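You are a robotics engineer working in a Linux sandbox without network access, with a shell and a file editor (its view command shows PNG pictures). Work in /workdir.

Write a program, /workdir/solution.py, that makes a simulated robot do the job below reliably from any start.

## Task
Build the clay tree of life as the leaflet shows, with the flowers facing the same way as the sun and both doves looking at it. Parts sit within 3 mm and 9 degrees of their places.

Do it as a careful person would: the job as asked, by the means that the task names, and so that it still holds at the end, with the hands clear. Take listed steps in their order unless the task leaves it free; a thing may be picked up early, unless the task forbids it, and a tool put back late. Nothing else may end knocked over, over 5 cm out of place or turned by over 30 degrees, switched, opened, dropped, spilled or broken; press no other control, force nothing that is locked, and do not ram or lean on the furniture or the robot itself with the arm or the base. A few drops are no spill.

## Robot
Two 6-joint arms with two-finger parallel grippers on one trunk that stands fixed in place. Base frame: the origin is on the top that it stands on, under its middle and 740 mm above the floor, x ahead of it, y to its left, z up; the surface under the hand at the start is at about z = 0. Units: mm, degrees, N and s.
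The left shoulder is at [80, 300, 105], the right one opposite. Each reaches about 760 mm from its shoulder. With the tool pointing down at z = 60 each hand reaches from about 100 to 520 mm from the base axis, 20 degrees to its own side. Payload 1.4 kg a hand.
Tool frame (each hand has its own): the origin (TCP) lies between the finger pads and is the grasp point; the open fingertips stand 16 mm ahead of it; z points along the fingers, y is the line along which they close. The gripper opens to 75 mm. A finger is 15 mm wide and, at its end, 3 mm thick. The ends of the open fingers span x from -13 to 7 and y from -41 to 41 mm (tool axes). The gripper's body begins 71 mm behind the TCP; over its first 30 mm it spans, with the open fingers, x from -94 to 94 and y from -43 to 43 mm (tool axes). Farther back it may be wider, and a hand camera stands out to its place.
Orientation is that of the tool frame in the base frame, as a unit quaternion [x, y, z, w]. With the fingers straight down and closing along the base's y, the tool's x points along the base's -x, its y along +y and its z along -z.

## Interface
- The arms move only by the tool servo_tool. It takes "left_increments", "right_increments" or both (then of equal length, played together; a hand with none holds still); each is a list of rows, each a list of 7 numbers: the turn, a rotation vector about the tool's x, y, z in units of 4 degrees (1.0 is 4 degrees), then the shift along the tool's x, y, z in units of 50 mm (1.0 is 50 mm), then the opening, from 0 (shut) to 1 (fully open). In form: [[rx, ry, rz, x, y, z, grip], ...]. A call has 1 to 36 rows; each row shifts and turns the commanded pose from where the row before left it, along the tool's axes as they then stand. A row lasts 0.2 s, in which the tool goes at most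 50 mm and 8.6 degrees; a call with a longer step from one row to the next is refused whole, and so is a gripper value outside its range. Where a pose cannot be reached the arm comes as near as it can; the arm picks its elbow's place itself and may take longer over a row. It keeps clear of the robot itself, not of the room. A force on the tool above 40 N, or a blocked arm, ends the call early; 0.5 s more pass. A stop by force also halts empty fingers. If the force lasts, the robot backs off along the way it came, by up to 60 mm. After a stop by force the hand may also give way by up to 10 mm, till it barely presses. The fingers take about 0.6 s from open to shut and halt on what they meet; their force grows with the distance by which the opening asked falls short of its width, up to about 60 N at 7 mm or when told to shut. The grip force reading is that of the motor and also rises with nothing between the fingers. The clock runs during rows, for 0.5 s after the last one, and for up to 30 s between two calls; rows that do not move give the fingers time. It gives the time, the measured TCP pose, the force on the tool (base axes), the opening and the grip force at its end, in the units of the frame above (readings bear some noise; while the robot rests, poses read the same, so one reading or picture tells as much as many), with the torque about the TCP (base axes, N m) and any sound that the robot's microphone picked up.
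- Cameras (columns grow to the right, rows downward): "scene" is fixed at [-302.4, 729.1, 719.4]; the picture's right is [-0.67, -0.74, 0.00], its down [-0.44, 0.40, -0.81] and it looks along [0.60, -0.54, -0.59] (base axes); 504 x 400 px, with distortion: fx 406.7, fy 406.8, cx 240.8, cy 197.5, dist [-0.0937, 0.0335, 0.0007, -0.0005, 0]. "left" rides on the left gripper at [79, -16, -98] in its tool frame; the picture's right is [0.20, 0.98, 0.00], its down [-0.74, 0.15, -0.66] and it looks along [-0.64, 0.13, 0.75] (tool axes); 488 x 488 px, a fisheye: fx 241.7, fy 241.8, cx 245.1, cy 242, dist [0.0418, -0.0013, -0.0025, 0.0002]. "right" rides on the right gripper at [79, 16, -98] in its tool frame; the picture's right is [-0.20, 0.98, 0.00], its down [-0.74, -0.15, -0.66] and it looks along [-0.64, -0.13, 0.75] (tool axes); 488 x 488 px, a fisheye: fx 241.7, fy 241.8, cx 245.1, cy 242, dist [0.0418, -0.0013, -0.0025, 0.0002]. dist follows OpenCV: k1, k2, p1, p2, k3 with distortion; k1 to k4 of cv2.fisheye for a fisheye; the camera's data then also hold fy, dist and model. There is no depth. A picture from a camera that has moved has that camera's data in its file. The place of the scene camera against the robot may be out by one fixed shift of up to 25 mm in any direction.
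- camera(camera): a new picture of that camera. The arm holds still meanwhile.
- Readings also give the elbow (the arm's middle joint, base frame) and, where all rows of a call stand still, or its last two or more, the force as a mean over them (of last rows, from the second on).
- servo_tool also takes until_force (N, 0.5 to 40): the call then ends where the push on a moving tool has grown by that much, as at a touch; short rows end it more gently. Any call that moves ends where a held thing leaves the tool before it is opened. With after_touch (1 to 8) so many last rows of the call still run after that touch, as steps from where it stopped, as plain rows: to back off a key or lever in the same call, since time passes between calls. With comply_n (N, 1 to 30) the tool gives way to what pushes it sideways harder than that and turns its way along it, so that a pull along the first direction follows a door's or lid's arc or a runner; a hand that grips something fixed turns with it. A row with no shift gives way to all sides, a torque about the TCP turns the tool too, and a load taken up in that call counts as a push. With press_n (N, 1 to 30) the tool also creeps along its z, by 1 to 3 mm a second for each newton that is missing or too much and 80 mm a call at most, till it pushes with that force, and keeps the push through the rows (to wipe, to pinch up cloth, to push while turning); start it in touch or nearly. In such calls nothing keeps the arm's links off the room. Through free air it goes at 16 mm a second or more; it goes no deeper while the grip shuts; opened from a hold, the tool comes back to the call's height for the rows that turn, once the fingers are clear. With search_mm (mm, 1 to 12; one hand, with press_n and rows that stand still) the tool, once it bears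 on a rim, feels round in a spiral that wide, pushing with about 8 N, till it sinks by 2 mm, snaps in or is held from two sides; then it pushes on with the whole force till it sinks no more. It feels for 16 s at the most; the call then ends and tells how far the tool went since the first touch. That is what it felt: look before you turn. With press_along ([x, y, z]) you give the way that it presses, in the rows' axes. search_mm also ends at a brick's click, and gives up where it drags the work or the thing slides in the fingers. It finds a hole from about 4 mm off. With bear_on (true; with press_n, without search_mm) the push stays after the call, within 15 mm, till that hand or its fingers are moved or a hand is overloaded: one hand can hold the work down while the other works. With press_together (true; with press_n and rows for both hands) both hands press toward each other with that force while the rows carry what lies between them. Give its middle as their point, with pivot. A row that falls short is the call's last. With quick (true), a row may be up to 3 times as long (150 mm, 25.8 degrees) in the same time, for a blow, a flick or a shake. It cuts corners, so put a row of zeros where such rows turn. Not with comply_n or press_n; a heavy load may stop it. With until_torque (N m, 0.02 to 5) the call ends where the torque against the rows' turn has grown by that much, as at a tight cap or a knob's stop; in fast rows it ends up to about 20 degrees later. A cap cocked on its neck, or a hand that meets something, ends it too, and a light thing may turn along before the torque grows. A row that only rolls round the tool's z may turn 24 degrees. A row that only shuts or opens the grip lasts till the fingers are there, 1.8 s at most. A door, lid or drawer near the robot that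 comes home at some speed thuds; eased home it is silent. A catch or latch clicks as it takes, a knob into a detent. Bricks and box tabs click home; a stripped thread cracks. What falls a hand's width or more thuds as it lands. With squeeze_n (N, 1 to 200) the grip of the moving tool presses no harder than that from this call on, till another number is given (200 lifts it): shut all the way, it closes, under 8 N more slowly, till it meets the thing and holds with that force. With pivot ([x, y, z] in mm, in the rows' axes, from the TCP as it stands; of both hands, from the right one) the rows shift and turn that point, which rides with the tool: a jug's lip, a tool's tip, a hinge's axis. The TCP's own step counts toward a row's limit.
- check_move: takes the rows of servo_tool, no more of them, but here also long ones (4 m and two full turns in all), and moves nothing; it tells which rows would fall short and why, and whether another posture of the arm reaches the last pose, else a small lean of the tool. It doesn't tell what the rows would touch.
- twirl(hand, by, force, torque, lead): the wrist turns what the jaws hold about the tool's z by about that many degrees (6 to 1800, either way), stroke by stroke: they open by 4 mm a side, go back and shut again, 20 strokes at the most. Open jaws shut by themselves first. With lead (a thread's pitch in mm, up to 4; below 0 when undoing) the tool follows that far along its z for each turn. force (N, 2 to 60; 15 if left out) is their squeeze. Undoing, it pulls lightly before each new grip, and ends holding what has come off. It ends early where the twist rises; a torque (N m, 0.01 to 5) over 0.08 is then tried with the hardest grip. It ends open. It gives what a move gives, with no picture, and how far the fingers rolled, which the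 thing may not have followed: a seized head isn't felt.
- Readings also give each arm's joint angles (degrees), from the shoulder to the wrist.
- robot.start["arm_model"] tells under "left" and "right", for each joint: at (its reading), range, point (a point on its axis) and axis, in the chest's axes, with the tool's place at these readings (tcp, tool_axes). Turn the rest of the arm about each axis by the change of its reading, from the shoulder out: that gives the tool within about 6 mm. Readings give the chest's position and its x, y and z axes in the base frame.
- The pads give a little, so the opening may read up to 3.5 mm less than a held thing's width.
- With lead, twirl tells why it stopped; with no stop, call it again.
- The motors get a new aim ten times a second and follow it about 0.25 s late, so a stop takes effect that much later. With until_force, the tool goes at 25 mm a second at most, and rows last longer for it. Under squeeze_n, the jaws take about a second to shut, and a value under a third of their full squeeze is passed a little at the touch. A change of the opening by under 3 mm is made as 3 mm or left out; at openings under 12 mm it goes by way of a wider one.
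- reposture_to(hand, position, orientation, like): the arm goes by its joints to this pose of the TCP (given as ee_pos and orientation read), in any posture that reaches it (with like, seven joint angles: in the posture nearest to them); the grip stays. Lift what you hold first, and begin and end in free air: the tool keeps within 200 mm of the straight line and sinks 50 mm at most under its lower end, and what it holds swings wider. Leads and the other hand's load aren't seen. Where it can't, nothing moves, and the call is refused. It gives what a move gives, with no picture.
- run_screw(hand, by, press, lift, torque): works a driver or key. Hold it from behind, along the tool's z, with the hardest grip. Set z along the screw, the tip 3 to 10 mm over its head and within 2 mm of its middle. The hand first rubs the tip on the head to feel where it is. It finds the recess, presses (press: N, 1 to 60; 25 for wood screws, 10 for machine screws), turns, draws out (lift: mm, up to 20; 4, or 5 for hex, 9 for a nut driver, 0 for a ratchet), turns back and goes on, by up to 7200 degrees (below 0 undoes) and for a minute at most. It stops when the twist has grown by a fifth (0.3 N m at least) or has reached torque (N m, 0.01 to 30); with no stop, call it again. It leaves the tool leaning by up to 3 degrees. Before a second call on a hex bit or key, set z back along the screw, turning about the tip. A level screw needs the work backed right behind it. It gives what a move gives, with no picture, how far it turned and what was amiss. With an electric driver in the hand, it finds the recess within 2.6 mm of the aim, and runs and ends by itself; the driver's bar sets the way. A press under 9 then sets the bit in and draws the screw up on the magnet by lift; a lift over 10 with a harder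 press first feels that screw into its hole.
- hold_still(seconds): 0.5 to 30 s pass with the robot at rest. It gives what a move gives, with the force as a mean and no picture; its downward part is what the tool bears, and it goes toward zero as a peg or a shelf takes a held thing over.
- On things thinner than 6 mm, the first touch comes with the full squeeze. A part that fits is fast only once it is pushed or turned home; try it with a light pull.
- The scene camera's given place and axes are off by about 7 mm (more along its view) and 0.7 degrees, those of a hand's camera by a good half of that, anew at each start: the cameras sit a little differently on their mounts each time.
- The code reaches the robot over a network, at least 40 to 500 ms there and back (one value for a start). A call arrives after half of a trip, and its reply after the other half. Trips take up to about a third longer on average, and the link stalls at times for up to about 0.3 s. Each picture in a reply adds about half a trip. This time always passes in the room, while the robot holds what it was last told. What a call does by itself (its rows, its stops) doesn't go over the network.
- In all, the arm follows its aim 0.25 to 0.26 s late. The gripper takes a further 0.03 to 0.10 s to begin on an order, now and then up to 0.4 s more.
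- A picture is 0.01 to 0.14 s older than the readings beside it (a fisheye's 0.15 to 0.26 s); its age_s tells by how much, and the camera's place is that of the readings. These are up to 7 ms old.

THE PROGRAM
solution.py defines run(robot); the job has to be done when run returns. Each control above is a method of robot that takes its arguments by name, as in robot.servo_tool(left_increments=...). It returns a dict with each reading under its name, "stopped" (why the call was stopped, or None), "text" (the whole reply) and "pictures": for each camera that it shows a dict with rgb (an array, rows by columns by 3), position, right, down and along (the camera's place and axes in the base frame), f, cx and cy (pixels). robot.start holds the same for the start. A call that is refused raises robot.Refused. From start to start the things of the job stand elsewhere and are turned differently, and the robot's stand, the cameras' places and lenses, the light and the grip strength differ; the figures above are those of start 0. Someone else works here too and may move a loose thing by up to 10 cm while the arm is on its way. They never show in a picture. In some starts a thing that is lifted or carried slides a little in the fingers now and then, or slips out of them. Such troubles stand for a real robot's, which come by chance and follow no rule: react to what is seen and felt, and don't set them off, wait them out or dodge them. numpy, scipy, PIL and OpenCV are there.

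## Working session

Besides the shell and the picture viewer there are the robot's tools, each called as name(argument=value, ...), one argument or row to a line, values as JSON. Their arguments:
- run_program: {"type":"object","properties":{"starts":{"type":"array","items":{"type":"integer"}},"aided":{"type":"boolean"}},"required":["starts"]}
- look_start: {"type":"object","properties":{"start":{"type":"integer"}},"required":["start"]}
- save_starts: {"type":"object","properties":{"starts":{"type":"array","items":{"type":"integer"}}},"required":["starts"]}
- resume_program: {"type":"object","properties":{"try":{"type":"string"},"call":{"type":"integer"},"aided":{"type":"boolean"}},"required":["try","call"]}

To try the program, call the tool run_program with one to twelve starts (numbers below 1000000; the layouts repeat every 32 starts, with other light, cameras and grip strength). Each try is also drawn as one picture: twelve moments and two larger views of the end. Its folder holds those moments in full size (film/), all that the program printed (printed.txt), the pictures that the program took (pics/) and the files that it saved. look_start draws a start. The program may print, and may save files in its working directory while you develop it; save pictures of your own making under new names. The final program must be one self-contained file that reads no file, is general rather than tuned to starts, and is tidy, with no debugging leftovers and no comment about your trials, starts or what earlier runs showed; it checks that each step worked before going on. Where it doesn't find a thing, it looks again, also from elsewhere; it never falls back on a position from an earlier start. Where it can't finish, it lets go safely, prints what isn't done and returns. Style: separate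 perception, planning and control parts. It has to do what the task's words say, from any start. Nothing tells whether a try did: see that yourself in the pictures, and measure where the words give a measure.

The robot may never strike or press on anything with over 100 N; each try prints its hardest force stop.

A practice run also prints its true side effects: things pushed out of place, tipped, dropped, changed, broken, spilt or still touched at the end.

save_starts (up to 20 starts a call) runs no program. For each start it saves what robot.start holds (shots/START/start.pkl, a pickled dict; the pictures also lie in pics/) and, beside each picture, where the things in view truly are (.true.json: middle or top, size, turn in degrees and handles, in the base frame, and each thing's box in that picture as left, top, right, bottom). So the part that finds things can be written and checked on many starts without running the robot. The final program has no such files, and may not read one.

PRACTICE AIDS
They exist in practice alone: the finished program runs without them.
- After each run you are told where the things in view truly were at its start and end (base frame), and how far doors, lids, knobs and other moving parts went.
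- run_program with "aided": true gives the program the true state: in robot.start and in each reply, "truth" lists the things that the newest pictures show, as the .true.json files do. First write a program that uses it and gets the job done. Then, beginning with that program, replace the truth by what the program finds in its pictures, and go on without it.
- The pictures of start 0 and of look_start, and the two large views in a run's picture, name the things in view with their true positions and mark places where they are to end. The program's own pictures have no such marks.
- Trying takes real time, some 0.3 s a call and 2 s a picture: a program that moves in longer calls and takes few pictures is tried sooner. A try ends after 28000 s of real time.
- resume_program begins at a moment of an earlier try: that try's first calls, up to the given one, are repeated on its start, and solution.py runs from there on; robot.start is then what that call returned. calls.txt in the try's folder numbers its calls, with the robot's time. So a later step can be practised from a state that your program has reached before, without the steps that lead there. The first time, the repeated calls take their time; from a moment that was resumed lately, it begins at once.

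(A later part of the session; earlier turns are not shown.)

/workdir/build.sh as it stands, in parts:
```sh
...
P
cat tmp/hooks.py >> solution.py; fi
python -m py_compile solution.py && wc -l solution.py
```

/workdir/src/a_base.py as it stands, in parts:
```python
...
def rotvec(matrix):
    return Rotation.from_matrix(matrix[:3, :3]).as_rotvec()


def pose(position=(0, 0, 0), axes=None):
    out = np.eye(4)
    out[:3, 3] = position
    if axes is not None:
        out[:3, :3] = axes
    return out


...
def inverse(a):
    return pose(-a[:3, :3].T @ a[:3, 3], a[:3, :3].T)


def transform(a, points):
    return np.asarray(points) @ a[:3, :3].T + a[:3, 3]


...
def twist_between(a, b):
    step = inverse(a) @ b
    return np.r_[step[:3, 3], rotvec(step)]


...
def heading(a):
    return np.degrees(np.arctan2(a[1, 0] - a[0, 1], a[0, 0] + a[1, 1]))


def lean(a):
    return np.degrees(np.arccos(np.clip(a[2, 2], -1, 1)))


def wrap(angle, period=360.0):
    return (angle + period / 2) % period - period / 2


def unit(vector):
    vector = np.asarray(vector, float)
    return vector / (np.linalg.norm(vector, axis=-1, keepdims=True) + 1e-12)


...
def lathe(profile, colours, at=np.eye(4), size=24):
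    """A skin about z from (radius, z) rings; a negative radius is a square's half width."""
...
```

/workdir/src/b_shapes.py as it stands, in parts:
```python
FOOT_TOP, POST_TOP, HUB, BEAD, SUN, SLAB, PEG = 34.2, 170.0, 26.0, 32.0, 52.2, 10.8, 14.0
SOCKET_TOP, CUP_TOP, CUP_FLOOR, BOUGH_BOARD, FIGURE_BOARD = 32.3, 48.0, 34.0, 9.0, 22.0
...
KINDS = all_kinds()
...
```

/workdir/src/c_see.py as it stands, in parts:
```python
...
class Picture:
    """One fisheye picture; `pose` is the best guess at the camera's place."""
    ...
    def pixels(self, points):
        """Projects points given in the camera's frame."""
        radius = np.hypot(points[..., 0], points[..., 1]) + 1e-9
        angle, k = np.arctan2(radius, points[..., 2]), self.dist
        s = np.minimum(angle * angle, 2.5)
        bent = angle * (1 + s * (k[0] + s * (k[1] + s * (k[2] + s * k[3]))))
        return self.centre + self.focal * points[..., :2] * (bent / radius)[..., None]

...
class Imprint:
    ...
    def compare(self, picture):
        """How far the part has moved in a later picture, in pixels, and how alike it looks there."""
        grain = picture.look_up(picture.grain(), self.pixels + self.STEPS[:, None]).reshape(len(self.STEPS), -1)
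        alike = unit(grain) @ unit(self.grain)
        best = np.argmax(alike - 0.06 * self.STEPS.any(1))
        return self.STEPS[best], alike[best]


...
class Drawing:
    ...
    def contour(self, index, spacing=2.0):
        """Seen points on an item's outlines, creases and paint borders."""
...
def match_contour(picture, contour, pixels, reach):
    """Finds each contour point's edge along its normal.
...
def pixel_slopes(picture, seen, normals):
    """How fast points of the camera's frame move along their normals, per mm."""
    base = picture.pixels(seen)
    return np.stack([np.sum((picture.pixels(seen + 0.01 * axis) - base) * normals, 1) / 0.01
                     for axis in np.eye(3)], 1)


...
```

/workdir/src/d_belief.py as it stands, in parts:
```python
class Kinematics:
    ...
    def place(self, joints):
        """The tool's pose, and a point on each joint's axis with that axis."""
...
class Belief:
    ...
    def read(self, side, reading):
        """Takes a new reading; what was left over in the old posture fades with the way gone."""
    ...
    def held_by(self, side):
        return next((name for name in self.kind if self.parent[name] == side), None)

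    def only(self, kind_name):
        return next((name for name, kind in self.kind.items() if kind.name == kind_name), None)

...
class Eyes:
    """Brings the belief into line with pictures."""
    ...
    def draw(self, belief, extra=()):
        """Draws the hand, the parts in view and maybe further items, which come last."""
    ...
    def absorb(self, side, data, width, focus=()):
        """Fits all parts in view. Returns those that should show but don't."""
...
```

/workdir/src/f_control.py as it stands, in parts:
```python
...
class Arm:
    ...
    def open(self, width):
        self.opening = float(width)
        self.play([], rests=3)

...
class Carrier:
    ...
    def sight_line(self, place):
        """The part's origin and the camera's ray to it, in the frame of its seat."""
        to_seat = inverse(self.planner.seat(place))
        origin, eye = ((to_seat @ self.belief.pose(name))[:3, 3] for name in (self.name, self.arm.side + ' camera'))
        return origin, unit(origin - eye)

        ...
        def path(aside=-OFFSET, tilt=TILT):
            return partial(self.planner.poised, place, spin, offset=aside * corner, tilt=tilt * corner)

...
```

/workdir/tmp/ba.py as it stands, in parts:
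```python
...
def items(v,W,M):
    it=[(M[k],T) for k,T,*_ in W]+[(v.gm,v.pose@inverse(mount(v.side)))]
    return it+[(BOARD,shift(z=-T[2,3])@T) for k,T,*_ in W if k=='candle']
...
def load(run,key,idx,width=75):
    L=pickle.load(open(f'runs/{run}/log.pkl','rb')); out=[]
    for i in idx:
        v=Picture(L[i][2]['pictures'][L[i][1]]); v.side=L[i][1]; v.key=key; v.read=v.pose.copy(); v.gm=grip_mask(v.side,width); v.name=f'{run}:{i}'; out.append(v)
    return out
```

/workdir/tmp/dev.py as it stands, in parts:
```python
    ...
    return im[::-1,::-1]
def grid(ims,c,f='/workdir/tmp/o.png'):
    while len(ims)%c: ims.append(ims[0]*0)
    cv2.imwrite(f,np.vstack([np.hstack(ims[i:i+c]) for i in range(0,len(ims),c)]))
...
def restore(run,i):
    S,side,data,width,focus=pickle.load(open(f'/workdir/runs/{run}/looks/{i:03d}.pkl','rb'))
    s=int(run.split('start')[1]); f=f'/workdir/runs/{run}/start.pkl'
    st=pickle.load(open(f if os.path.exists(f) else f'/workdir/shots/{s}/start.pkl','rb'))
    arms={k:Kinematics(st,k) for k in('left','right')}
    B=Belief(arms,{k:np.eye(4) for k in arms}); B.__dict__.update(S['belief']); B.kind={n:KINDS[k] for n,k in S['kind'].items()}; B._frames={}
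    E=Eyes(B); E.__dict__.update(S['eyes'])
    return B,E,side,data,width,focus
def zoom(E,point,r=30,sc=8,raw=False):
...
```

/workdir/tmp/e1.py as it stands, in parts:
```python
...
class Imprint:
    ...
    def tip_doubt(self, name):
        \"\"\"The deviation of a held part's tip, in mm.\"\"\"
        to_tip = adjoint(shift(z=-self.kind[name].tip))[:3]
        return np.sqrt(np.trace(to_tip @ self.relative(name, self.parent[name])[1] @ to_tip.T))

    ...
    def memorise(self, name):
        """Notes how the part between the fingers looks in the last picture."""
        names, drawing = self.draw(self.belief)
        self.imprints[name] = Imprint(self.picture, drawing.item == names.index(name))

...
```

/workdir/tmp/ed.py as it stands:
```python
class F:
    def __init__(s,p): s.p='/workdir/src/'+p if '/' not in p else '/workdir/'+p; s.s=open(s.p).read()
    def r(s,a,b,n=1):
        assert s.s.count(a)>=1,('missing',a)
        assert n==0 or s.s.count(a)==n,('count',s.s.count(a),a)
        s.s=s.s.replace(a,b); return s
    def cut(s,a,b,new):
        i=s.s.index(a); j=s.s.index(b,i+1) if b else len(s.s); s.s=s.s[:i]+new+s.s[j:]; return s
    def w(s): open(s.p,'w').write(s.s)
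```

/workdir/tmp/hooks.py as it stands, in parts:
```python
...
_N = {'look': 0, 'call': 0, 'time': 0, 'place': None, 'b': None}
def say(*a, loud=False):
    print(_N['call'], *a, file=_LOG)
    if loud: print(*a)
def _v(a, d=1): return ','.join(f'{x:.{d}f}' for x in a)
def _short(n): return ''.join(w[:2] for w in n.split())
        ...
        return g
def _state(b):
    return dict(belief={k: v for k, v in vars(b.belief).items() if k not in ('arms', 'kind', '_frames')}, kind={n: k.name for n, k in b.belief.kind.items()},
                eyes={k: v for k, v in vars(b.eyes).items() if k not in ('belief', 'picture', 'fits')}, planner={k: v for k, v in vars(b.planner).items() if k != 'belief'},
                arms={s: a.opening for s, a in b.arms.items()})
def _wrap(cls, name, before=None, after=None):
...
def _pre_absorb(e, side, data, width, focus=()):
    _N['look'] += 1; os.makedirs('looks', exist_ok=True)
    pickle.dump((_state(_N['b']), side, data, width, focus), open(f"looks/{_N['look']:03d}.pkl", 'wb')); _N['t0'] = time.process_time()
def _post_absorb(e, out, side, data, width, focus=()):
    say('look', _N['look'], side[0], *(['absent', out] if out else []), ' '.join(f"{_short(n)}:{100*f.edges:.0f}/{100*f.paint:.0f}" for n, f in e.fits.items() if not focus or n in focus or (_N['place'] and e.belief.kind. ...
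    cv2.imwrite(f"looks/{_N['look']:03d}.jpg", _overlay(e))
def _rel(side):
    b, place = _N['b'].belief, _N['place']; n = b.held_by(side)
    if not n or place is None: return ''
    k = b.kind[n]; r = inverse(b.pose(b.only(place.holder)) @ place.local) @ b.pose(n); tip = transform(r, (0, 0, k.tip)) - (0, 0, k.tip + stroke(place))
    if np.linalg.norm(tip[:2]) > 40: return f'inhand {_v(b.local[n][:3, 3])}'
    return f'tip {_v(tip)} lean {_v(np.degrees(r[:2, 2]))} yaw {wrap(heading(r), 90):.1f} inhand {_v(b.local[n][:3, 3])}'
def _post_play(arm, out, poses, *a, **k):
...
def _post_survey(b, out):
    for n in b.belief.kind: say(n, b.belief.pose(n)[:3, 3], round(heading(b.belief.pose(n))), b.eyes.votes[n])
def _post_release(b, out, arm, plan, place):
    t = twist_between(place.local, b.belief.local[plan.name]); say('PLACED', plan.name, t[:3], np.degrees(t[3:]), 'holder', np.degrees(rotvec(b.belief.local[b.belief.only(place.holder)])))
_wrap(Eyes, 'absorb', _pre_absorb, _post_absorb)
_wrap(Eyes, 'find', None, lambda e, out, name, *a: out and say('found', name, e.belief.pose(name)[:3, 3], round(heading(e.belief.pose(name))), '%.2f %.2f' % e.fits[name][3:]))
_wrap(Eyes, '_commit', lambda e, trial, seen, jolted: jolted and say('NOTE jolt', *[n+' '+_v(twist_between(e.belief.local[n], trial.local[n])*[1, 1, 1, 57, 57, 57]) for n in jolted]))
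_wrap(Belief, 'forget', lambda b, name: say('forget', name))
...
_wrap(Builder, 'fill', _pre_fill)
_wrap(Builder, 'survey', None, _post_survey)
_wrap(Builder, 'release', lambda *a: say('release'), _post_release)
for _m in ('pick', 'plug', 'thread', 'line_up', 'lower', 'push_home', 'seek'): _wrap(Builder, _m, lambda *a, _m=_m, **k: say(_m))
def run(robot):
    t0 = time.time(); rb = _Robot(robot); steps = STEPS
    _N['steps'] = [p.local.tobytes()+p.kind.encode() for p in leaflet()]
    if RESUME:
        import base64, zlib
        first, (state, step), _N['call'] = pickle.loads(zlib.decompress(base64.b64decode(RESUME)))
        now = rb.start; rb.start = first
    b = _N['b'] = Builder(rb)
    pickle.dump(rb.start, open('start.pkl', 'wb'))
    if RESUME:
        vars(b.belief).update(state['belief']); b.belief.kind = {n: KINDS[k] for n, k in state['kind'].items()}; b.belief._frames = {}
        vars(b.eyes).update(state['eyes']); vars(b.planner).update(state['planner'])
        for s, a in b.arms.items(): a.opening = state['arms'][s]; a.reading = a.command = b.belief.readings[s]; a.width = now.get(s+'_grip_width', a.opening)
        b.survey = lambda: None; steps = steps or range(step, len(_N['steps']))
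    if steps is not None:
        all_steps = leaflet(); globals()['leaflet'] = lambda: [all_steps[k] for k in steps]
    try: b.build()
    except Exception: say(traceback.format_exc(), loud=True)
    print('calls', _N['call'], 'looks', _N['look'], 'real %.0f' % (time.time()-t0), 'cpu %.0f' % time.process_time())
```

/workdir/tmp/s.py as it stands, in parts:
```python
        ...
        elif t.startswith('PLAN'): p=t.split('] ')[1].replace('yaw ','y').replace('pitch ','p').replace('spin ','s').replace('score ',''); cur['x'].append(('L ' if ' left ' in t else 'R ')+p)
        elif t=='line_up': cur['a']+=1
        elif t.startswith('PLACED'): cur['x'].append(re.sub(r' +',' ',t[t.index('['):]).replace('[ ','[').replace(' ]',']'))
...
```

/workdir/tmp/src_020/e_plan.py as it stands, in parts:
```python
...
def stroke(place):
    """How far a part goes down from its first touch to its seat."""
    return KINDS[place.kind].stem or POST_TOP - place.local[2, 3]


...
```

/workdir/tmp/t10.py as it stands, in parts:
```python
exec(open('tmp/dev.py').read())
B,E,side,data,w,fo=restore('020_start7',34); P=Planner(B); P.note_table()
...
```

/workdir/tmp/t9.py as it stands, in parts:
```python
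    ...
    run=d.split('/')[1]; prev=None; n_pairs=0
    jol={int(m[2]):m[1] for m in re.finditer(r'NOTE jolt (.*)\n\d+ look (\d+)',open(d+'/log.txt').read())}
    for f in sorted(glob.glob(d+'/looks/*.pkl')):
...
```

```bash
cd /workdir; cat > tmp/e2.py <<'E'
import sys; sys.path.insert(0,'/workdir/tmp')
from ed import F
f=F('tmp/hooks.py')
f.r("vars(b.eyes).items()","vars(_N['eyes']).items()")
f.r("def _state(b):\n","def _state(b):\n    if b is None: return None\n")
f.r("    _N['look'] += 1;","    _N['eyes'] = e; _N['look'] += 1;")
f.r("k.tip + stroke(place))","k.tip + place.depth)")
f.r("e.belief.kind.get(n) is KINDS[_N['place'].holder])), _rel(side))","e.belief.kind.get(n) is KINDS.get(_N['place'].holder))), _rel(side), _truth(e, focus))")
f.r("def _rel(side):\n","""def _truth(e, focus):
    things = (_N.get('reply') or {}).get('truth'); b = e.belief; out = []
    if isinstance(things, dict): things = things.get('things')
    if not things or not focus or not _N['place']: return ''
    for n in (focus[0], b.only(_N['place'].holder)):
        if n in b.kind:
            pts = b.kind[n].loose.points; c = transform(b.pose(n), (pts.min(0)+pts.max(0))/2)
            t = min(things, key=lambda t: np.linalg.norm(t.get('centre', [1e4]*3)-c)+50*(b.kind[n].name.split()[-1] not in t['name']))
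            out.append(f"T[{_short(n)} {_v(t['centre']-c)} tilt {t['tilt']}/{lean(b.pose(n)):.1f} yaw {wrap(t['yaw']-heading(b.pose(n)), 90):.1f}]")
    return ' '.join(out)
def _rel(side):
    if _N['b'] is None: return ''
""")
f.r("return f'tip {_v(tip)} lean {_v(np.degrees(r[:2, 2]))} yaw {wrap(heading(r), 90):.1f} inhand {_v(b.local[n][:3, 3])}'","return f'tip {_v(tip)} lean {_v(np.degrees(r[:2, 2]))} yaw {wrap(heading(r), 90):.1f} inhand {_v(b.local[n][:3, 3])} sd {b.tip_doubt(n):.1f}'")
f.r("round(heading(b.belief.pose(n))), b.eyes.votes[n])","round(heading(b.belief.pose(n))), b.eyes.votes[n], *['on'] * (b.belief.parent[n] is not None))")
f.cut("def _post_release","_wrap(Eyes, 'absorb'","""def _post_release(c, out, place, spin, left):
    t = twist_between(place.local, c.belief.local[c.name]); say('PLACED', c.name, t[:3], np.degrees(t[3:]), 'holder', np.degrees(rotvec(c.belief.local[c.belief.only(place.holder)])), '' if out else 'BAD', loud=not out)
""")
f.r("lambda e, trial, seen, jolted: jolted and say('NOTE jolt'","lambda e, trial, seen, jolted: jolted and say('NOTE jolt', _N.get('cmp')")
f.cut("_wrap(Builder, 'survey'","def run(robot)","""_wrap(Imprint, 'compare', None, lambda s, out, p: _N.update(cmp=f'{out[0]} {out[1]:.2f}'))
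_wrap(Belief, 'touch', lambda b, n, *a: say('NOTE touch', _rel(b.parent[n])), lambda b, out, n, *a: say('touched', _rel(b.parent[n])))
_wrap(Scout, 'survey', lambda s: say('survey'), _post_survey)
_wrap(Scout, 'inspect', lambda s, a: say('inspect'), lambda s, out, a: say('inspected', {_short(n): s.eyes.votes[n] for n in s.belief.kind}))
_wrap(Carrier, 'release', lambda *a: say('release'), _post_release)
_wrap(Carrier, 'push_home', lambda *a: say('push_home'), lambda c, out, place, path: say('LEFT %.1f' % out, 'origin', _v(c.sight_line(place)[0])))
_wrap(Carrier, 'put_back', lambda c, place: (say('NOTE put_back', loud=True), _N.update(keep=_N['place'], place=place)), lambda *a: _N.update(place=_N['keep']))
for _m in ('pick', 'plug', 'thread', 'line_up', 'lower', 'dip', 'feel_rim', 'find_again', 'approach', 'watch'): _wrap(Carrier, _m, lambda *a, _m=_m, **k: _m != 'watch' and say(_m))
_wrap(Scout, 'seek', lambda *a: say('NOTE seek'))
_wrap(Arm, 'travel'); _wrap(Arm, 'reach')
""")
f.r("vars(b.eyes).update(state['eyes'])","vars(b.scout.eyes).update(state['eyes'])")
f.r("        b.survey = lambda: None; steps","        b.scout.survey = lambda: delattr(b.scout, 'survey'); steps")
f.r("_N['steps'] = [p.local","_N['look'] = 0; _N['steps'] = [p.local")
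f.w()
f=F('tmp/s.py')
f.r("elif t=='line_up': cur['a']+=1","elif t in('dip','lower') and (t=='dip')==(cur['t'].split()[-1] in('apple','flower','candle','dove')): cur['a']+=1\n        elif t.startswith('LEFT'): cur['x'].append(t.replace('origin ','@'))")
f.w()
f=F('tmp/dev.py')
f.r("E=Eyes(B); E.__dict__.update(S['eyes'])","E=Eyes(B); E.__dict__.update(S['eyes'])")
f.w()
E
python tmp/e2.py; grep -n "pickle.dump" tmp/hooks.py; python - <<'E'
import pickle
s=pickle.load(open('/workdir/runs/020_start7/state_116.pkl','rb')); print(s[0]['eyes'].keys(), s[1])
E
```

```text
48:    pickle.dump((_state(_N['b']), side, data, width, focus), open(f"looks/{_N['look']:03d}.pkl", 'wb')); _N['t0'] = time.process_time()
76:    pickle.dump((_state(b), _N['steps'].index(place.local.tobytes()+place.kind.encode())), open(f"state_{_N['call']}.pkl", 'wb'))
106:    pickle.dump(rb.start, open('start.pkl', 'wb'))
dict_keys(['cast', 'votes', 'crisp', 'side', 'width']) 2
```

```bash
cd /workdir; cat > tmp/e3.py <<'E'
import sys; sys.path.insert(0,'/workdir/tmp')
from ed import F
f=F('tmp/hooks.py')
f.r("eyes={k: v for k, v in vars(_N['eyes']).items() if k not in ('belief', 'picture', 'fits')}","imprints={n: vars(i) for n, i in _N['eyes'].imprints.items() if b.belief.parent[n] in b.arms}, eyes={k: v for k, v in vars(_N['eyes']).items() if k not in ('belief', 'picture', 'fits', 'imprints')}").w()
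f=F('tmp/dev.py')
f.r("E.__dict__.update(S['eyes'])\n","E.__dict__.update(S['eyes'])\n    for n,v in S.get('imprints',{}).items(): E.imprints[n]=object.__new__(Imprint); vars(E.imprints[n]).update(v)\n").w()
E
python tmp/e3.py; cat > tmp/t11.py <<'E'
exec(open('tmp/dev.py').read())
for run,i0,i1 in eval(sys.argv[1]):
    B,E,side,data,w,fo=restore(run,i0); n=B.held_by(side); k=B.kind[n]
    E.picture,E.side,E.width=Picture(data,E.cast[side]),side,w; E.memorise(n); L0=B.local[n]; print(run,n)
    for i in range(i0,i1+1):
        B2,_,_,data,w,fo=restore(run,i); B.read(side,B2.readings[side]); cmp=E.imprints[n].compare(Picture(data,E.cast[side]))
        t=time.time(); E.absorb(side,data,w,fo); d=twist_between(L0,B.local[n])*[1,1,1,57,57,57]
        print('  ',i,cmp[0],'%.2f'%cmp[1],d,'tip',transform(inverse(L0)@B.local[n],(0,0,k.tip))-(0,0,k.tip),'sd %.1f'%B.tip_doubt(n),'%.2f %.2f'%E.fits[n][3:] if n in E.fits else None,'%.1fs'%(time.time()-t))
E
python tmp/t11.py "[('020_start0',59,61),('020_start9',60,62),('020_start5',56,58),('020_start13',58,59),('020_start11',90,93),('020_start15',87,89),('020_start15',110,112),('020_start9',100,102),('020_start9',138,140),('020_start8',14,16),('020_start11',128,130),('020_start4',46,48),('020_start13',26,31),('020_start7',31,35)]"
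```

```text
020_start0 candle 2
   59 [0 0] 1.00 [ 1.47  1.39  1.26  0.72 -1.15 -0.01] tip [1.47 1.39 1.26] sd 1.4 0.33 0.91 0.4s
   60 [0 0] 0.79 [ 1.42  1.39  1.34  0.67 -1.08 -0.04] tip [1.42 1.39 1.34] sd 1.2 0.72 0.90 0.4s
   61 [0 0] 0.75 [ 1.2   1.22  1.37  0.5  -0.85 -0.02] tip [1.2  1.22 1.37] sd 1.1 0.74 0.88 0.4s
020_start9 candle 2
   60 [0 0] 1.00 [0. 0. 0. 0. 0. 0.] tip [0. 0. 0.] sd 2.6 None 0.3s
   61 [0 0] 0.68 [ 1.43  1.4   0.47  1.19 -1.31  0.  ] tip [1.43 1.4  0.47] sd 1.4 0.70 0.93 0.3s
   62 [0 0] 0.78 [ 1.39  1.48  0.45  1.35 -1.25  0.04] tip [1.39 1.48 0.45] sd 1.2 0.77 0.92 0.4s
020_start5 candle 1
   56 [0 0] 1.00 [0.16 0.96 1.15 0.71 0.01 0.02] tip [0.16 0.96 1.15] sd 1.5 0.78 0.97 0.4s
   57 [0 0] 0.56 [ 0.56  1.26  1.13  1.03 -0.4   0.02] tip [0.56 1.26 1.13] sd 1.4 0.53 0.91 0.3s
   58 [0 0] 0.80 [ 0.57  1.26  1.13  1.03 -0.4   0.02] tip [0.57 1.26 1.13] sd 1.4 None 0.3s
020_start13 candle 2
   58 [0 0] 1.00 [ 0.05 -0.06 -0.01 -0.04 -0.01  0.01] tip [ 0.05 -0.06 -0.01] sd 0.5 0.67 0.92 0.4s
   59 [0 0] 0.76 [ 0.16 -0.07  0.06  0.04 -0.18 -0.04] tip [ 0.16 -0.07  0.06] sd 0.5 0.53 0.90 0.3s
020_start11 yellow flower 1
   90 [0 0] 1.00 [ 0.21  0.91 -0.06  2.71 -0.29 -0.11] tip [ 0.28  1.57 -0.05] sd 0.9 0.76 0.95 0.3s
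   91 [-1 -7] 0.69 [ 0.27  1.23 -3.79  5.09 -0.5  -1.06] tip [ 0.4   2.48 -3.73] sd 1.9 0.71 0.80 0.4s
   92 [0 0] 0.88 [ 0.26  1.06 -3.44  5.62 -0.46 -1.52] tip [ 0.39  2.44 -3.37] sd 1.7 0.75 0.86 0.4s
   93 [0 0] 0.88 [ 0.25  0.91 -3.31  5.75 -0.5  -1.59] tip [ 0.39  2.31 -3.24] sd 1.5 0.70 0.84 0.4s
020_start15 yellow flower 2
   87 [0 0] 1.00 [ 0.07  1.49  0.79  2.93 -0.07 -0.03] tip [0.09 2.2  0.81] sd 0.9 0.79 0.84 0.3s
   88 [-1 -6] 0.75 [ 0.13  1.56 -2.17  4.54 -0.09 -0.81] tip [ 0.16  2.67 -2.12] sd 2.0 0.79 0.80 0.4s
   89 [0 0] 0.87 [ 0.16  1.63 -1.95  5.07 -0.16 -1.12] tip [ 0.21  2.87 -1.89] sd 1.7 0.84 0.84 0.4s
020_start15 blue flower 1
   110 [0 0] 1.00 [ 0.11  0.87  0.07  2.32 -0.22 -0.13] tip [0.16 1.44 0.08] sd 0.9 0.88 0.96 0.3s
   111 [-1 -7] 0.67 [ 0.06  1.05 -3.74  3.83 -0.24  0.56] tip [ 0.11  1.99 -3.71] sd 2.0 0.77 0.95 0.4s
   112 [0 0] 0.80 [ 0.09  1.4  -3.82  4.02 -0.39  0.26] tip [ 0.19  2.38 -3.79] sd 1.7 0.79 0.92 0.4s
020_start9 blue flower 1
   100 [0 0] 1.00 [ 0.16  1.43 -0.32  3.77 -0.26 -0.09] tip [ 0.22  2.35 -0.29] sd 1.0 0.76 0.98 0.3s
   101 [-1 -6] 0.81 [ 0.23  2.02 -2.72  6.99 -0.53 -1.4 ] tip [ 0.38  3.73 -2.61] sd 1.9 0.83 0.93 0.4s
   102 [0 0] 0.95 [ 0.23  1.95 -2.64  7.15 -0.48 -1.92] tip [ 0.37  3.7  -2.53] sd 1.5 0.85 0.94 0.4s
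020_start9 dove 1
   138 [0 0] 1.00 [-0.19 -0.61  0.18 -1.71  0.15 -0.09] tip [-0.23 -1.03  0.19] sd 0.9 0.69 0.86 0.2s
   139 [-1 -7] 0.57 [-0.02 -1.05 -3.19 -3.23 -0.19 -0.05] tip [ 0.03 -1.84 -3.17] sd 1.9 0.68 0.63 0.5s
   140 [0 0] 0.77 [ 0.04 -1.21 -3.33 -3.19 -0.55 -0.03] tip [ 0.18 -2.   -3.31] sd 1.6 0.69 0.77 0.6s
020_start8 green bough 1
   14 [0 0] 1.00 [-0.06 -0.1   0.33  0.08  0.29 -0.16] tip [-0.06 -0.1   0.33] sd 0.6 0.78 0.91 0.5s
   15 [ 4 -6] 0.71 [ 0.16 -0.42 -4.09  0.16 -0.14  0.13] tip [ 0.16 -0.42 -4.09] sd 0.8 0.78 0.93 0.4s
   16 [0 0] 0.95 [ 0.16 -0.43 -4.1   0.17 -0.15  0.13] tip [ 0.16 -0.43 -4.1 ] sd 0.6 0.79 0.92 0.4s
020_start11 crown 1
   128 [0 0] 1.00 [-0.52  0.26  0.34  0.38  1.05  0.05] tip [-0.52  0.26  0.34] sd 0.7 0.71 0.88 0.7s
   129 [ 3 -4] 0.35 [ 0.92  3.82 -2.08  4.28 -0.12  0.35] tip [ 0.92  3.82 -2.08] sd 1.2 0.69 0.90 1.2s
   130 [0 0] 0.76 [ 1.3   3.96 -2.11  4.37 -0.22  0.3 ] tip [ 1.3   3.96 -2.11] sd 0.9 0.65 0.90 0.7s
020_start4 pink flower 1
   46 [0 0] 1.00 [ 0.13  0.97  0.12  2.44 -0.31 -0.22] tip [0.2  1.57 0.14] sd 0.9 0.86 0.95 0.4s
   47 [ 0 -3] 0.74 [ 0.13  0.66 -1.31  2.46 -0.45 -0.46] tip [ 0.24  1.27 -1.29] sd 1.3 0.72 0.93 0.4s
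   48 [0 0] 0.81 [ 0.14  0.58 -1.31  2.38 -0.57 -0.55] tip [ 0.28  1.16 -1.3 ] sd 1.2 0.67 0.85 0.5s
020_start13 apple 1
   26 [0 0] 1.00 [ 0.   -0.01 -0.03 -0.01  0.09  0.34] tip [-0.02 -0.02 -0.03] sd 0.6 0.97 0.94 0.7s
   27 [0 0] 0.85 [ 0.01 -0.01 -0.05  0.    0.13  0.33] tip [-0.03 -0.01 -0.05] sd 0.5 0.92 0.95 0.5s
   28 [0 0] 0.15 [ 0.   -0.02 -0.05 -0.02  0.13  0.32] tip [-0.03 -0.02 -0.05] sd 0.5 None 0.7s
   29 [ 5 -5] 0.70 [-0.16 -0.13 -0.27 -0.57  0.61  0.15] tip [-0.31 -0.26 -0.27] sd 3.1 0.79 0.97 0.5s
   30 [-1  0] 0.85 [-0.17 -0.13 -0.28 -0.57  0.62  0.15] tip [-0.32 -0.26 -0.28] sd 3.2 None 0.4s
   31 [0 0] 0.64 [ 0.04 -0.01 -0.15 -0.11  0.36 -0.11] tip [-0.05 -0.03 -0.15] sd 1.8 0.92 0.94 0.4s
020_start7 apple 2
   31 [0 0] 1.00 [ 0.93 -0.3   0.61  0.46 -2.58 -0.47] tip [ 1.57 -0.19  0.63] sd 0.9 0.82 0.88 0.6s
   32 [0 0] 0.81 [ 0.94 -0.26  0.72  0.76 -2.49 -0.77] tip [ 1.55 -0.08  0.73] sd 0.8 0.78 0.85 0.8s
   33 [0 0] 0.78 [ 1.04 -0.22  0.78  0.97 -2.65 -0.65] tip [1.69 0.01 0.8 ] sd 0.8 0.72 0.85 0.7s
   34 [0 0] 0.79 [ 1.12 -0.17  0.85  1.12 -2.82 -0.71] tip [1.82 0.1  0.87] sd 0.8 0.83 0.85 0.5s
   35 [0 0] 0.79 [ 1.12 -0.15  0.89  1.23 -2.79 -0.97] tip [1.81 0.14 0.91] sd 0.8 0.81 0.85 0.5s
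```

```bash
cd /workdir; python - <<'E'
import json,glob
seen=set()
for f in glob.glob('/workdir/shots/0/**/*.true.json',recursive=True):
    for t in json.load(open(f))['things']:
        if t['name'] not in seen: seen.add(t['name']); print(t['name'],t['centre'],t['size'],t.get('foot_top_z'))
E
cat > tmp/t12.py <<'E'
exec(open('tmp/dev.py').read())
ims=[];raws=[]
for run,i in eval(sys.argv[1]):
    B,E,side,data,w,fo=restore(run,i); n=B.held_by(side) or fo[0]
    E.picture,E.side,E.width=Picture(data,E.cast[side]),side,w
    r=int(sys.argv[2]); pt=transform(B.pose(n),(0,0,2)); ims.append(zoom(E,pt,r,240//r)); raws.append(zoom(E,pt,r,240//r,True))
grid(raws+ims,len(ims))
E
python tmp/t12.py "[('020_start15',87),('020_start9',100),('020_start7',31),('020_start5',56)]" 30
```

```text
green bough [365.0, 370.0, 32.0] [270.0, 143.0, 49.0] [8.0, 57.0]
teal bough [224.0, 303.0, 26.0] [123.0, 81.0, 33.0] [9.0, 42.0]
sun crown [172.0, 446.0, 48.0] [127.0, 41.0, 77.0] [9.0, 86.0]
orange bead [248.0, 488.0, 25.0] [40.0, 40.0, 32.0] [9.0, 41.0]
candle [392.0, -164.0, 44.0] [14.0, 14.0, 78.0] [5.0, 83.0]
pink flower [338.0, -312.0, 34.0] [31.0, 15.0, 51.0] [8.0, 59.0]
red clay apple [330.0, -168.0, 31.0] [29.0, 29.0, 45.0] [8.0, 53.0]
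yellow flower [272.0, -243.0, 34.0] [31.0, 15.0, 51.0] [8.0, 59.0]
blue flower [210.0, -247.0, 34.0] [31.0, 15.0, 51.0] [8.0, 59.0]
white dove [396.0, -236.0, 32.0] [48.0, 15.0, 48.0] [8.0, 56.0]
```

View /workdir/tmp/o.png

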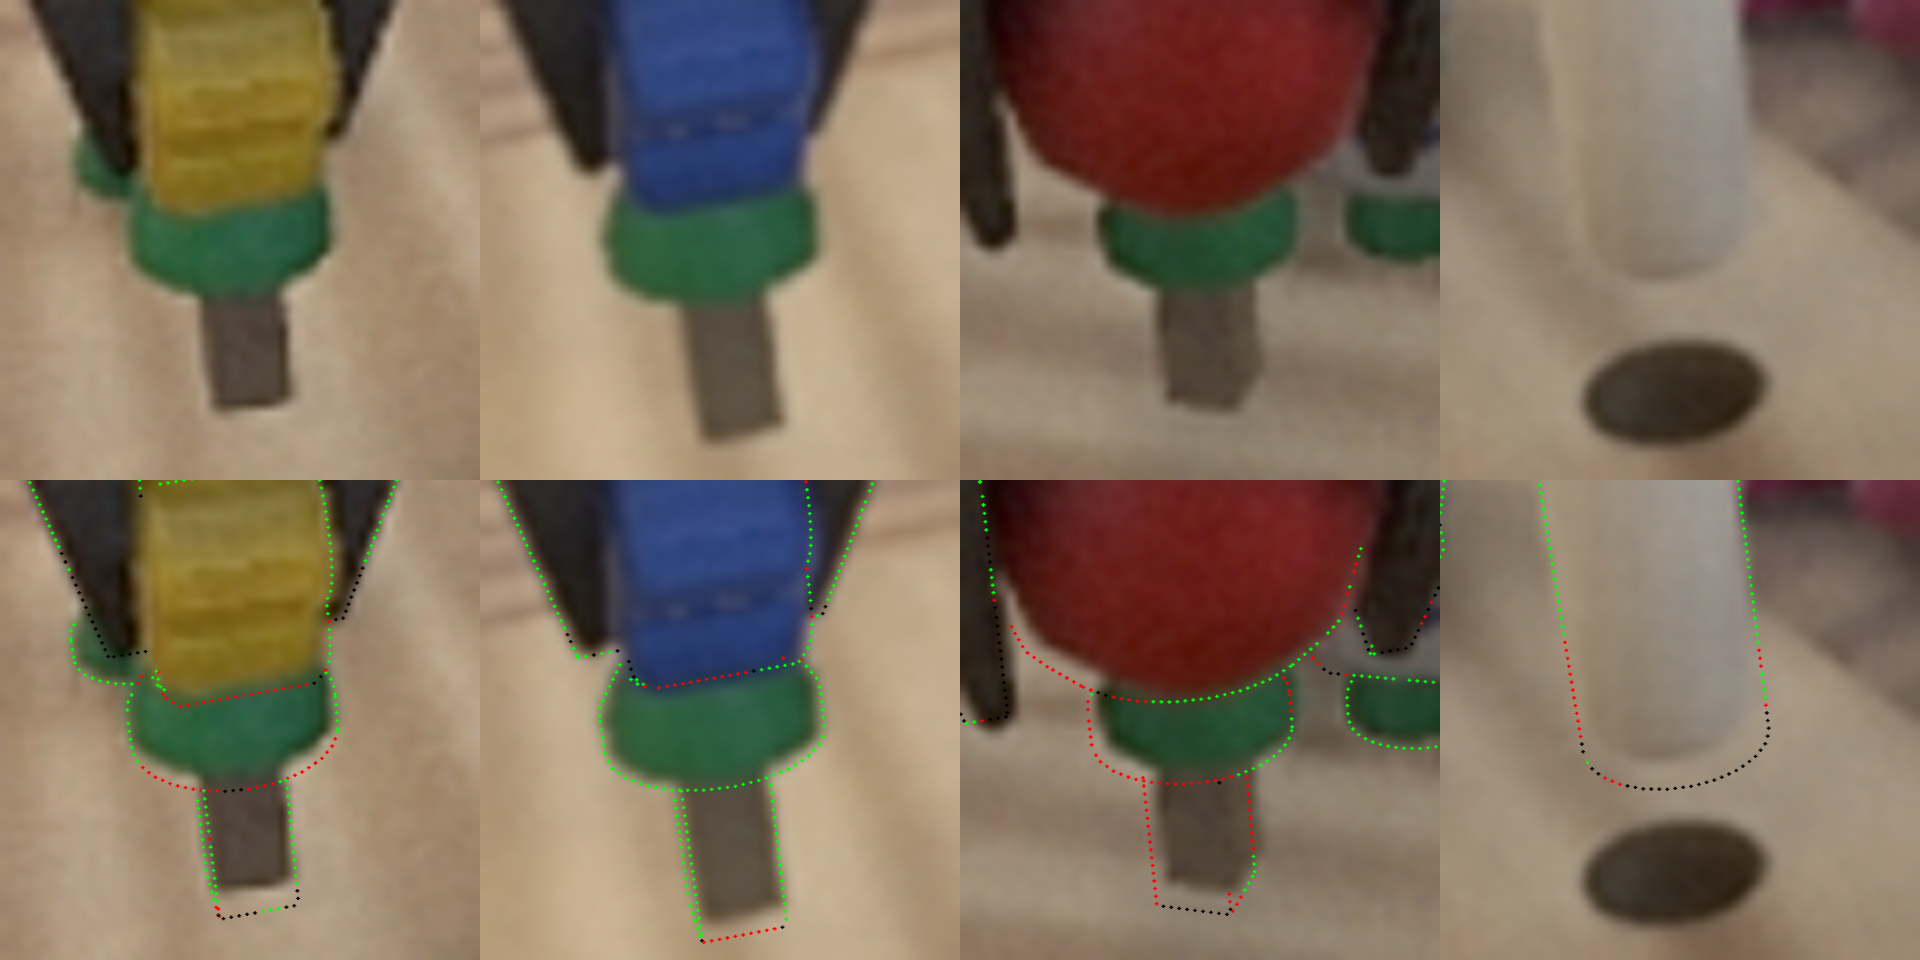

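```bash
cd /workdir; cat > tmp/t13.py <<'E'
exec(open('tmp/dev.py').read())
import re
out=[]
for d in sorted(glob.glob('runs/020_*')+glob.glob('runs/018_*')):
    run=d.split('/')[1]
    for m in re.finditer(r'look (\d+) [^\n]*inhand[^\n]*\n\d+ plug',open(d+'/log.txt').read()):
        try: B,E,side,data,w,fo=restore(run,int(m[1]))
        except Exception as e: continue
        n=B.held_by(side); k=B.kind[n]; p=E.picture=Picture(data,E.cast[side]); E.side,E.width=side,w
        names,dr=E.draw(B); i=names.index(n); ct=dr.contour(i,0.5); L=dr.local[i]; seen=transform(L,ct.points); px=p.pixels(seen)
        off,sure,_=match_contour(p,ct,px,6); sl=pixel_slopes(p,seen,ct.normals)@L[:3,:3]
        eye=unit(inverse(L)[:3,3]-(0,0,k.tip)); v=np.degrees(np.arccos(eye[2])); full=np.linalg.norm(sl,axis=1)
        def dz(sel): sel=sel&(np.abs(sl[:,2])>0.85*full*np.sin(np.radians(v)))&(sure>.3); return np.median(off[sel]/sl[sel,2]) if sel.sum()>2 else np.nan
        end=dz(ct.points[:,2]<k.tip+.05); col=dz((np.abs(ct.points[:,2])<.05)&(np.hypot(*ct.points[:,:2].T)>7)) if k.tip<0 else 0
        out.append((k.name.split()[-1],round(v/5)*5,end,col))
for key in sorted({o[:2] for o in out}):
    a=np.array([o[2:] for o in out if o[:2]==key]); print(key,len(a),'end %.2f collar %.2f diff %.2f +- %.2f'%(*np.nanmedian(a,0),np.nanmedian(a[:,0]-a[:,1]),np.nanstd(a[:,0]-a[:,1])))
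E
python tmp/t13.py 2>&1 | grep -v Warn
```

```text
('apple', 40) 11 end 1.31 collar 0.02 diff 1.28 +- 0.16
('apple', 45) 10 end 1.24 collar -0.10 diff 1.33 +- 0.13
('apple', 50) 5 end 1.59 collar 0.52 diff 1.18 +- 0.14
('apple', 55) 1 end 1.96 collar 1.05 diff 0.90 +- 0.00
('apple', 60) 1 end 0.74 collar -0.07 diff 0.82 +- 0.00
('candle', 45) 9 end 1.99 collar 0.00 diff 1.99 +- 0.75
('candle', 55) 9 end -1.91 collar 0.00 diff -1.91 +- 1.65
('candle', 60) 4 end -2.79 collar 0.00 diff -2.79 +- 1.88
('dove', 50) 8 end 1.09 collar 0.17 diff 1.01 +- 0.07
('dove', 55) 1 end 1.07 collar 0.07 diff 1.00 +- 0.00
('dove', 65) 8 end 0.83 collar -0.05 diff 0.82 +- 0.07
('dove', 70) 1 end 1.16 collar 0.38 diff 0.78 +- 0.00
('flower', 45) 7 end 1.91 collar 0.47 diff 1.42 +- 0.10
('flower', 50) 34 end 1.37 collar 0.09 diff 1.19 +- 0.11
('flower', 55) 12 end 0.99 collar 0.15 diff 0.95 +- 0.15
('flower', 60) 9 end 1.00 collar 0.20 diff 1.02 +- 0.13
```

```bash
cd /workdir; cat > tmp/e4.py <<'E'
import sys; sys.path.insert(0,'/workdir/tmp')
from ed import F
f=F('b_shapes.py')
f.r("52.2, 10.8, 14.0","52.2, 10.8, 13.7")
f.r("SOCKET_TOP, CUP_TOP, CUP_FLOOR, BOUGH_BOARD, FIGURE_BOARD = 32.3, 48.0, 34.0, 9.0, 22.0","SOCKET_TOP, SOCKET_SEAT, CUP_TOP, CUP_FLOOR, BOUGH_BOARD, FIGURE_BOARD = 32.3, 32.9, 48.0, 33.3, 9.0, 22.0")
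f.r("[(0, -PEG), (-3, -PEG), (-3, 0.5)","[(0, -PEG), (-2, -PEG), (-3, 1 - PEG), (-3, 0.5)")
f.r("""def candle_skins(lowest):
    return [lathe([(0, lowest), *[(7, z) for z in np.linspace(lowest, 67.9, 6)], (0, 73.3)], [WAX] * 6 + [CREAM])]""",
"""def candle_skins(lowest, chamfer):
    shaft = [(7, z) for z in np.linspace(lowest + chamfer, 67.9, 6)]
    return [lathe([(0, lowest), (7 - chamfer, lowest), *shaft, (0, 73.3)], [WAX] * 7 + [CREAM])]""")
f.r("candle_skins(17)","candle_skins(17, 0.1)").r("candle_skins(0)","candle_skins(0, 2.2)").w()
f=F('e_plan.py'); f.r("SOCKET_TOP","SOCKET_SEAT",2).w()
E
python tmp/e4.py; python tmp/t11.py "[('020_start0',59,61),('020_start9',60,62),('020_start5',56,58),('020_start11',90,93),('020_start15',87,89),('020_start15',110,112),('020_start9',100,102),('020_start9',138,140),('020_start4',46,48),('020_start7',31,33)]"
```

```text
020_start0 candle 2
   59 [0 0] 1.00 [ 0.19 -0.13  0.11 -0.26 -0.19  0.02] tip [ 0.19 -0.13  0.11] sd 1.5 0.31 0.90 0.6s
   60 [0 0] 0.76 [ 0.18 -0.05  0.62 -0.35 -0.02 -0.07] tip [ 0.18 -0.05  0.62] sd 1.3 0.62 0.90 0.7s
   61 [0 0] 0.77 [-0.03 -0.28  0.71 -0.63  0.21 -0.04] tip [-0.03 -0.28  0.71] sd 1.2 0.68 0.88 0.6s
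020_start9 candle 2
   60 [0 0] 1.00 [0. 0. 0. 0. 0. 0.] tip [0. 0. 0.] sd 2.6 None 0.6s
   61 [0 0] 0.71 [ 0.44  0.06  0.17 -0.02 -0.39 -0.01] tip [0.44 0.06 0.17] sd 1.4 0.72 0.93 0.6s
   62 [0 0] 0.77 [ 0.26 -0.03  0.2  -0.07 -0.18  0.  ] tip [ 0.26 -0.03  0.2 ] sd 1.2 0.76 0.90 0.7s
020_start5 candle 1
   56 [0 0] 1.00 [-0.33  0.2   0.8  -0.    0.44 -0.05] tip [-0.33  0.2   0.8 ] sd 1.4 0.82 0.97 0.6s
   57 [0 0] 0.58 [-0.29  0.04  0.83 -0.16  0.4  -0.08] tip [-0.29  0.04  0.83] sd 1.3 0.56 0.91 0.6s
   58 [0 0] 0.81 [-0.37 -0.13  0.88 -0.35  0.48 -0.11] tip [-0.37 -0.13  0.88] sd 1.3 0.35 0.89 0.6s
020_start11 yellow flower 1
   90 [0 0] 1.00 [ 0.13  0.21 -0.3   1.02 -0.15 -0.1 ] tip [ 0.16  0.45 -0.3 ] sd 0.9 0.81 0.94 0.5s
   91 [-1 -7] 0.70 [ 0.13  0.54 -4.01  2.7  -0.17 -0.8 ] tip [ 0.18  1.19 -4.  ] sd 1.9 0.77 0.80 0.6s
   92 [0 0] 0.88 [ 0.16  0.52 -3.72  2.98 -0.17 -1.31] tip [ 0.21  1.24 -3.7 ] sd 1.7 0.79 0.85 0.6s
   93 [0 0] 0.88 [ 0.16  0.43 -3.6   3.12 -0.16 -1.47] tip [ 0.21  1.18 -3.58] sd 1.6 0.77 0.82 0.6s
020_start15 yellow flower 2
   87 [0 0] 1.00 [ 0.01  0.86  0.51  1.51  0.02 -0.02] tip [0.01 1.22 0.52] sd 1.0 0.80 0.84 0.5s
   88 [-1 -6] 0.75 [ 0.06  1.19 -2.36  3.38 -0.01 -0.79] tip [ 0.07  2.   -2.33] sd 2.0 0.76 0.82 0.7s
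   89 [0 0] 0.87 [ 0.11  1.32 -2.2   3.82 -0.02 -1.14] tip [ 0.12  2.23 -2.17] sd 1.7 0.83 0.83 0.7s
020_start15 blue flower 1
   110 [0 0] 1.00 [ 0.02  0.01  0.04  0.01 -0.13 -0.1 ] tip [0.05 0.01 0.04] sd 0.9 0.95 0.93 0.4s
   111 [-1 -7] 0.67 [-0.01  0.1  -3.29  1.61 -0.27  0.79] tip [ 0.05  0.49 -3.28] sd 2.0 0.73 0.92 0.7s
   112 [0 0] 0.81 [-0.    0.17 -3.32  1.62 -0.31  0.47] tip [ 0.07  0.56 -3.32] sd 1.7 0.80 0.92 0.7s
020_start9 blue flower 1
   100 [0 0] 1.00 [ 0.11  1.05 -0.38  2.82 -0.2  -0.09] tip [ 0.16  1.73 -0.37] sd 1.0 0.75 0.97 0.6s
   101 [-1 -6] 0.81 [ 0.18  1.71 -2.82  6.01 -0.35 -1.5 ] tip [ 0.28  3.15 -2.74] sd 1.9 0.83 0.96 0.7s
   102 [0 0] 0.95 [ 0.18  1.62 -2.73  6.27 -0.28 -2.04] tip [ 0.27  3.12 -2.65] sd 1.5 0.81 0.95 0.7s
020_start9 dove 1
   138 [0 0] 1.00 [-0.1   0.25  0.41  1.11  0.02 -0.09] tip [-0.11  0.51  0.41] sd 0.8 0.68 0.85 0.3s
   139 [-1 -7] 0.58 [ 0.11  0.34 -2.61 -0.21 -0.4  -0.25] tip [ 0.21  0.29 -2.61] sd 1.9 0.57 0.69 0.7s
   140 [0 0] 0.76 [ 0.16  0.58 -2.6  -0.12 -0.73 -0.43] tip [ 0.34  0.55 -2.6 ] sd 1.6 0.65 0.80 0.8s
020_start4 pink flower 1
   46 [0 0] 1.00 [ 0.01  0.13  0.09  0.19 -0.17 -0.17] tip [0.05 0.18 0.09] sd 0.9 0.89 0.93 0.6s
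   47 [ 0 -3] 0.73 [-0.02 -0.13 -1.33  0.25 -0.16 -0.28] tip [ 0.02 -0.07 -1.33] sd 1.3 0.75 0.92 0.6s
   48 [0 0] 0.80 [ 0.01 -0.03 -1.37  0.54 -0.33 -0.34] tip [ 0.09  0.1  -1.37] sd 1.2 0.67 0.85 0.5s
020_start7 apple 2
   31 [0 0] 1.00 [ 0.27 -0.58  0.64 -0.39 -0.61 -0.1 ] tip [ 0.42 -0.67  0.64] sd 0.9 0.82 0.87 0.9s
   32 [0 0] 0.81 [ 0.25 -0.56  0.77  0.04 -0.52 -0.41] tip [ 0.38 -0.55  0.77] sd 0.8 0.74 0.85 0.7s
   33 [0 0] 0.78 [ 0.32 -0.54  0.83  0.26 -0.67 -0.35] tip [ 0.48 -0.47  0.83] sd 0.8 0.73 0.85 0.8s
```

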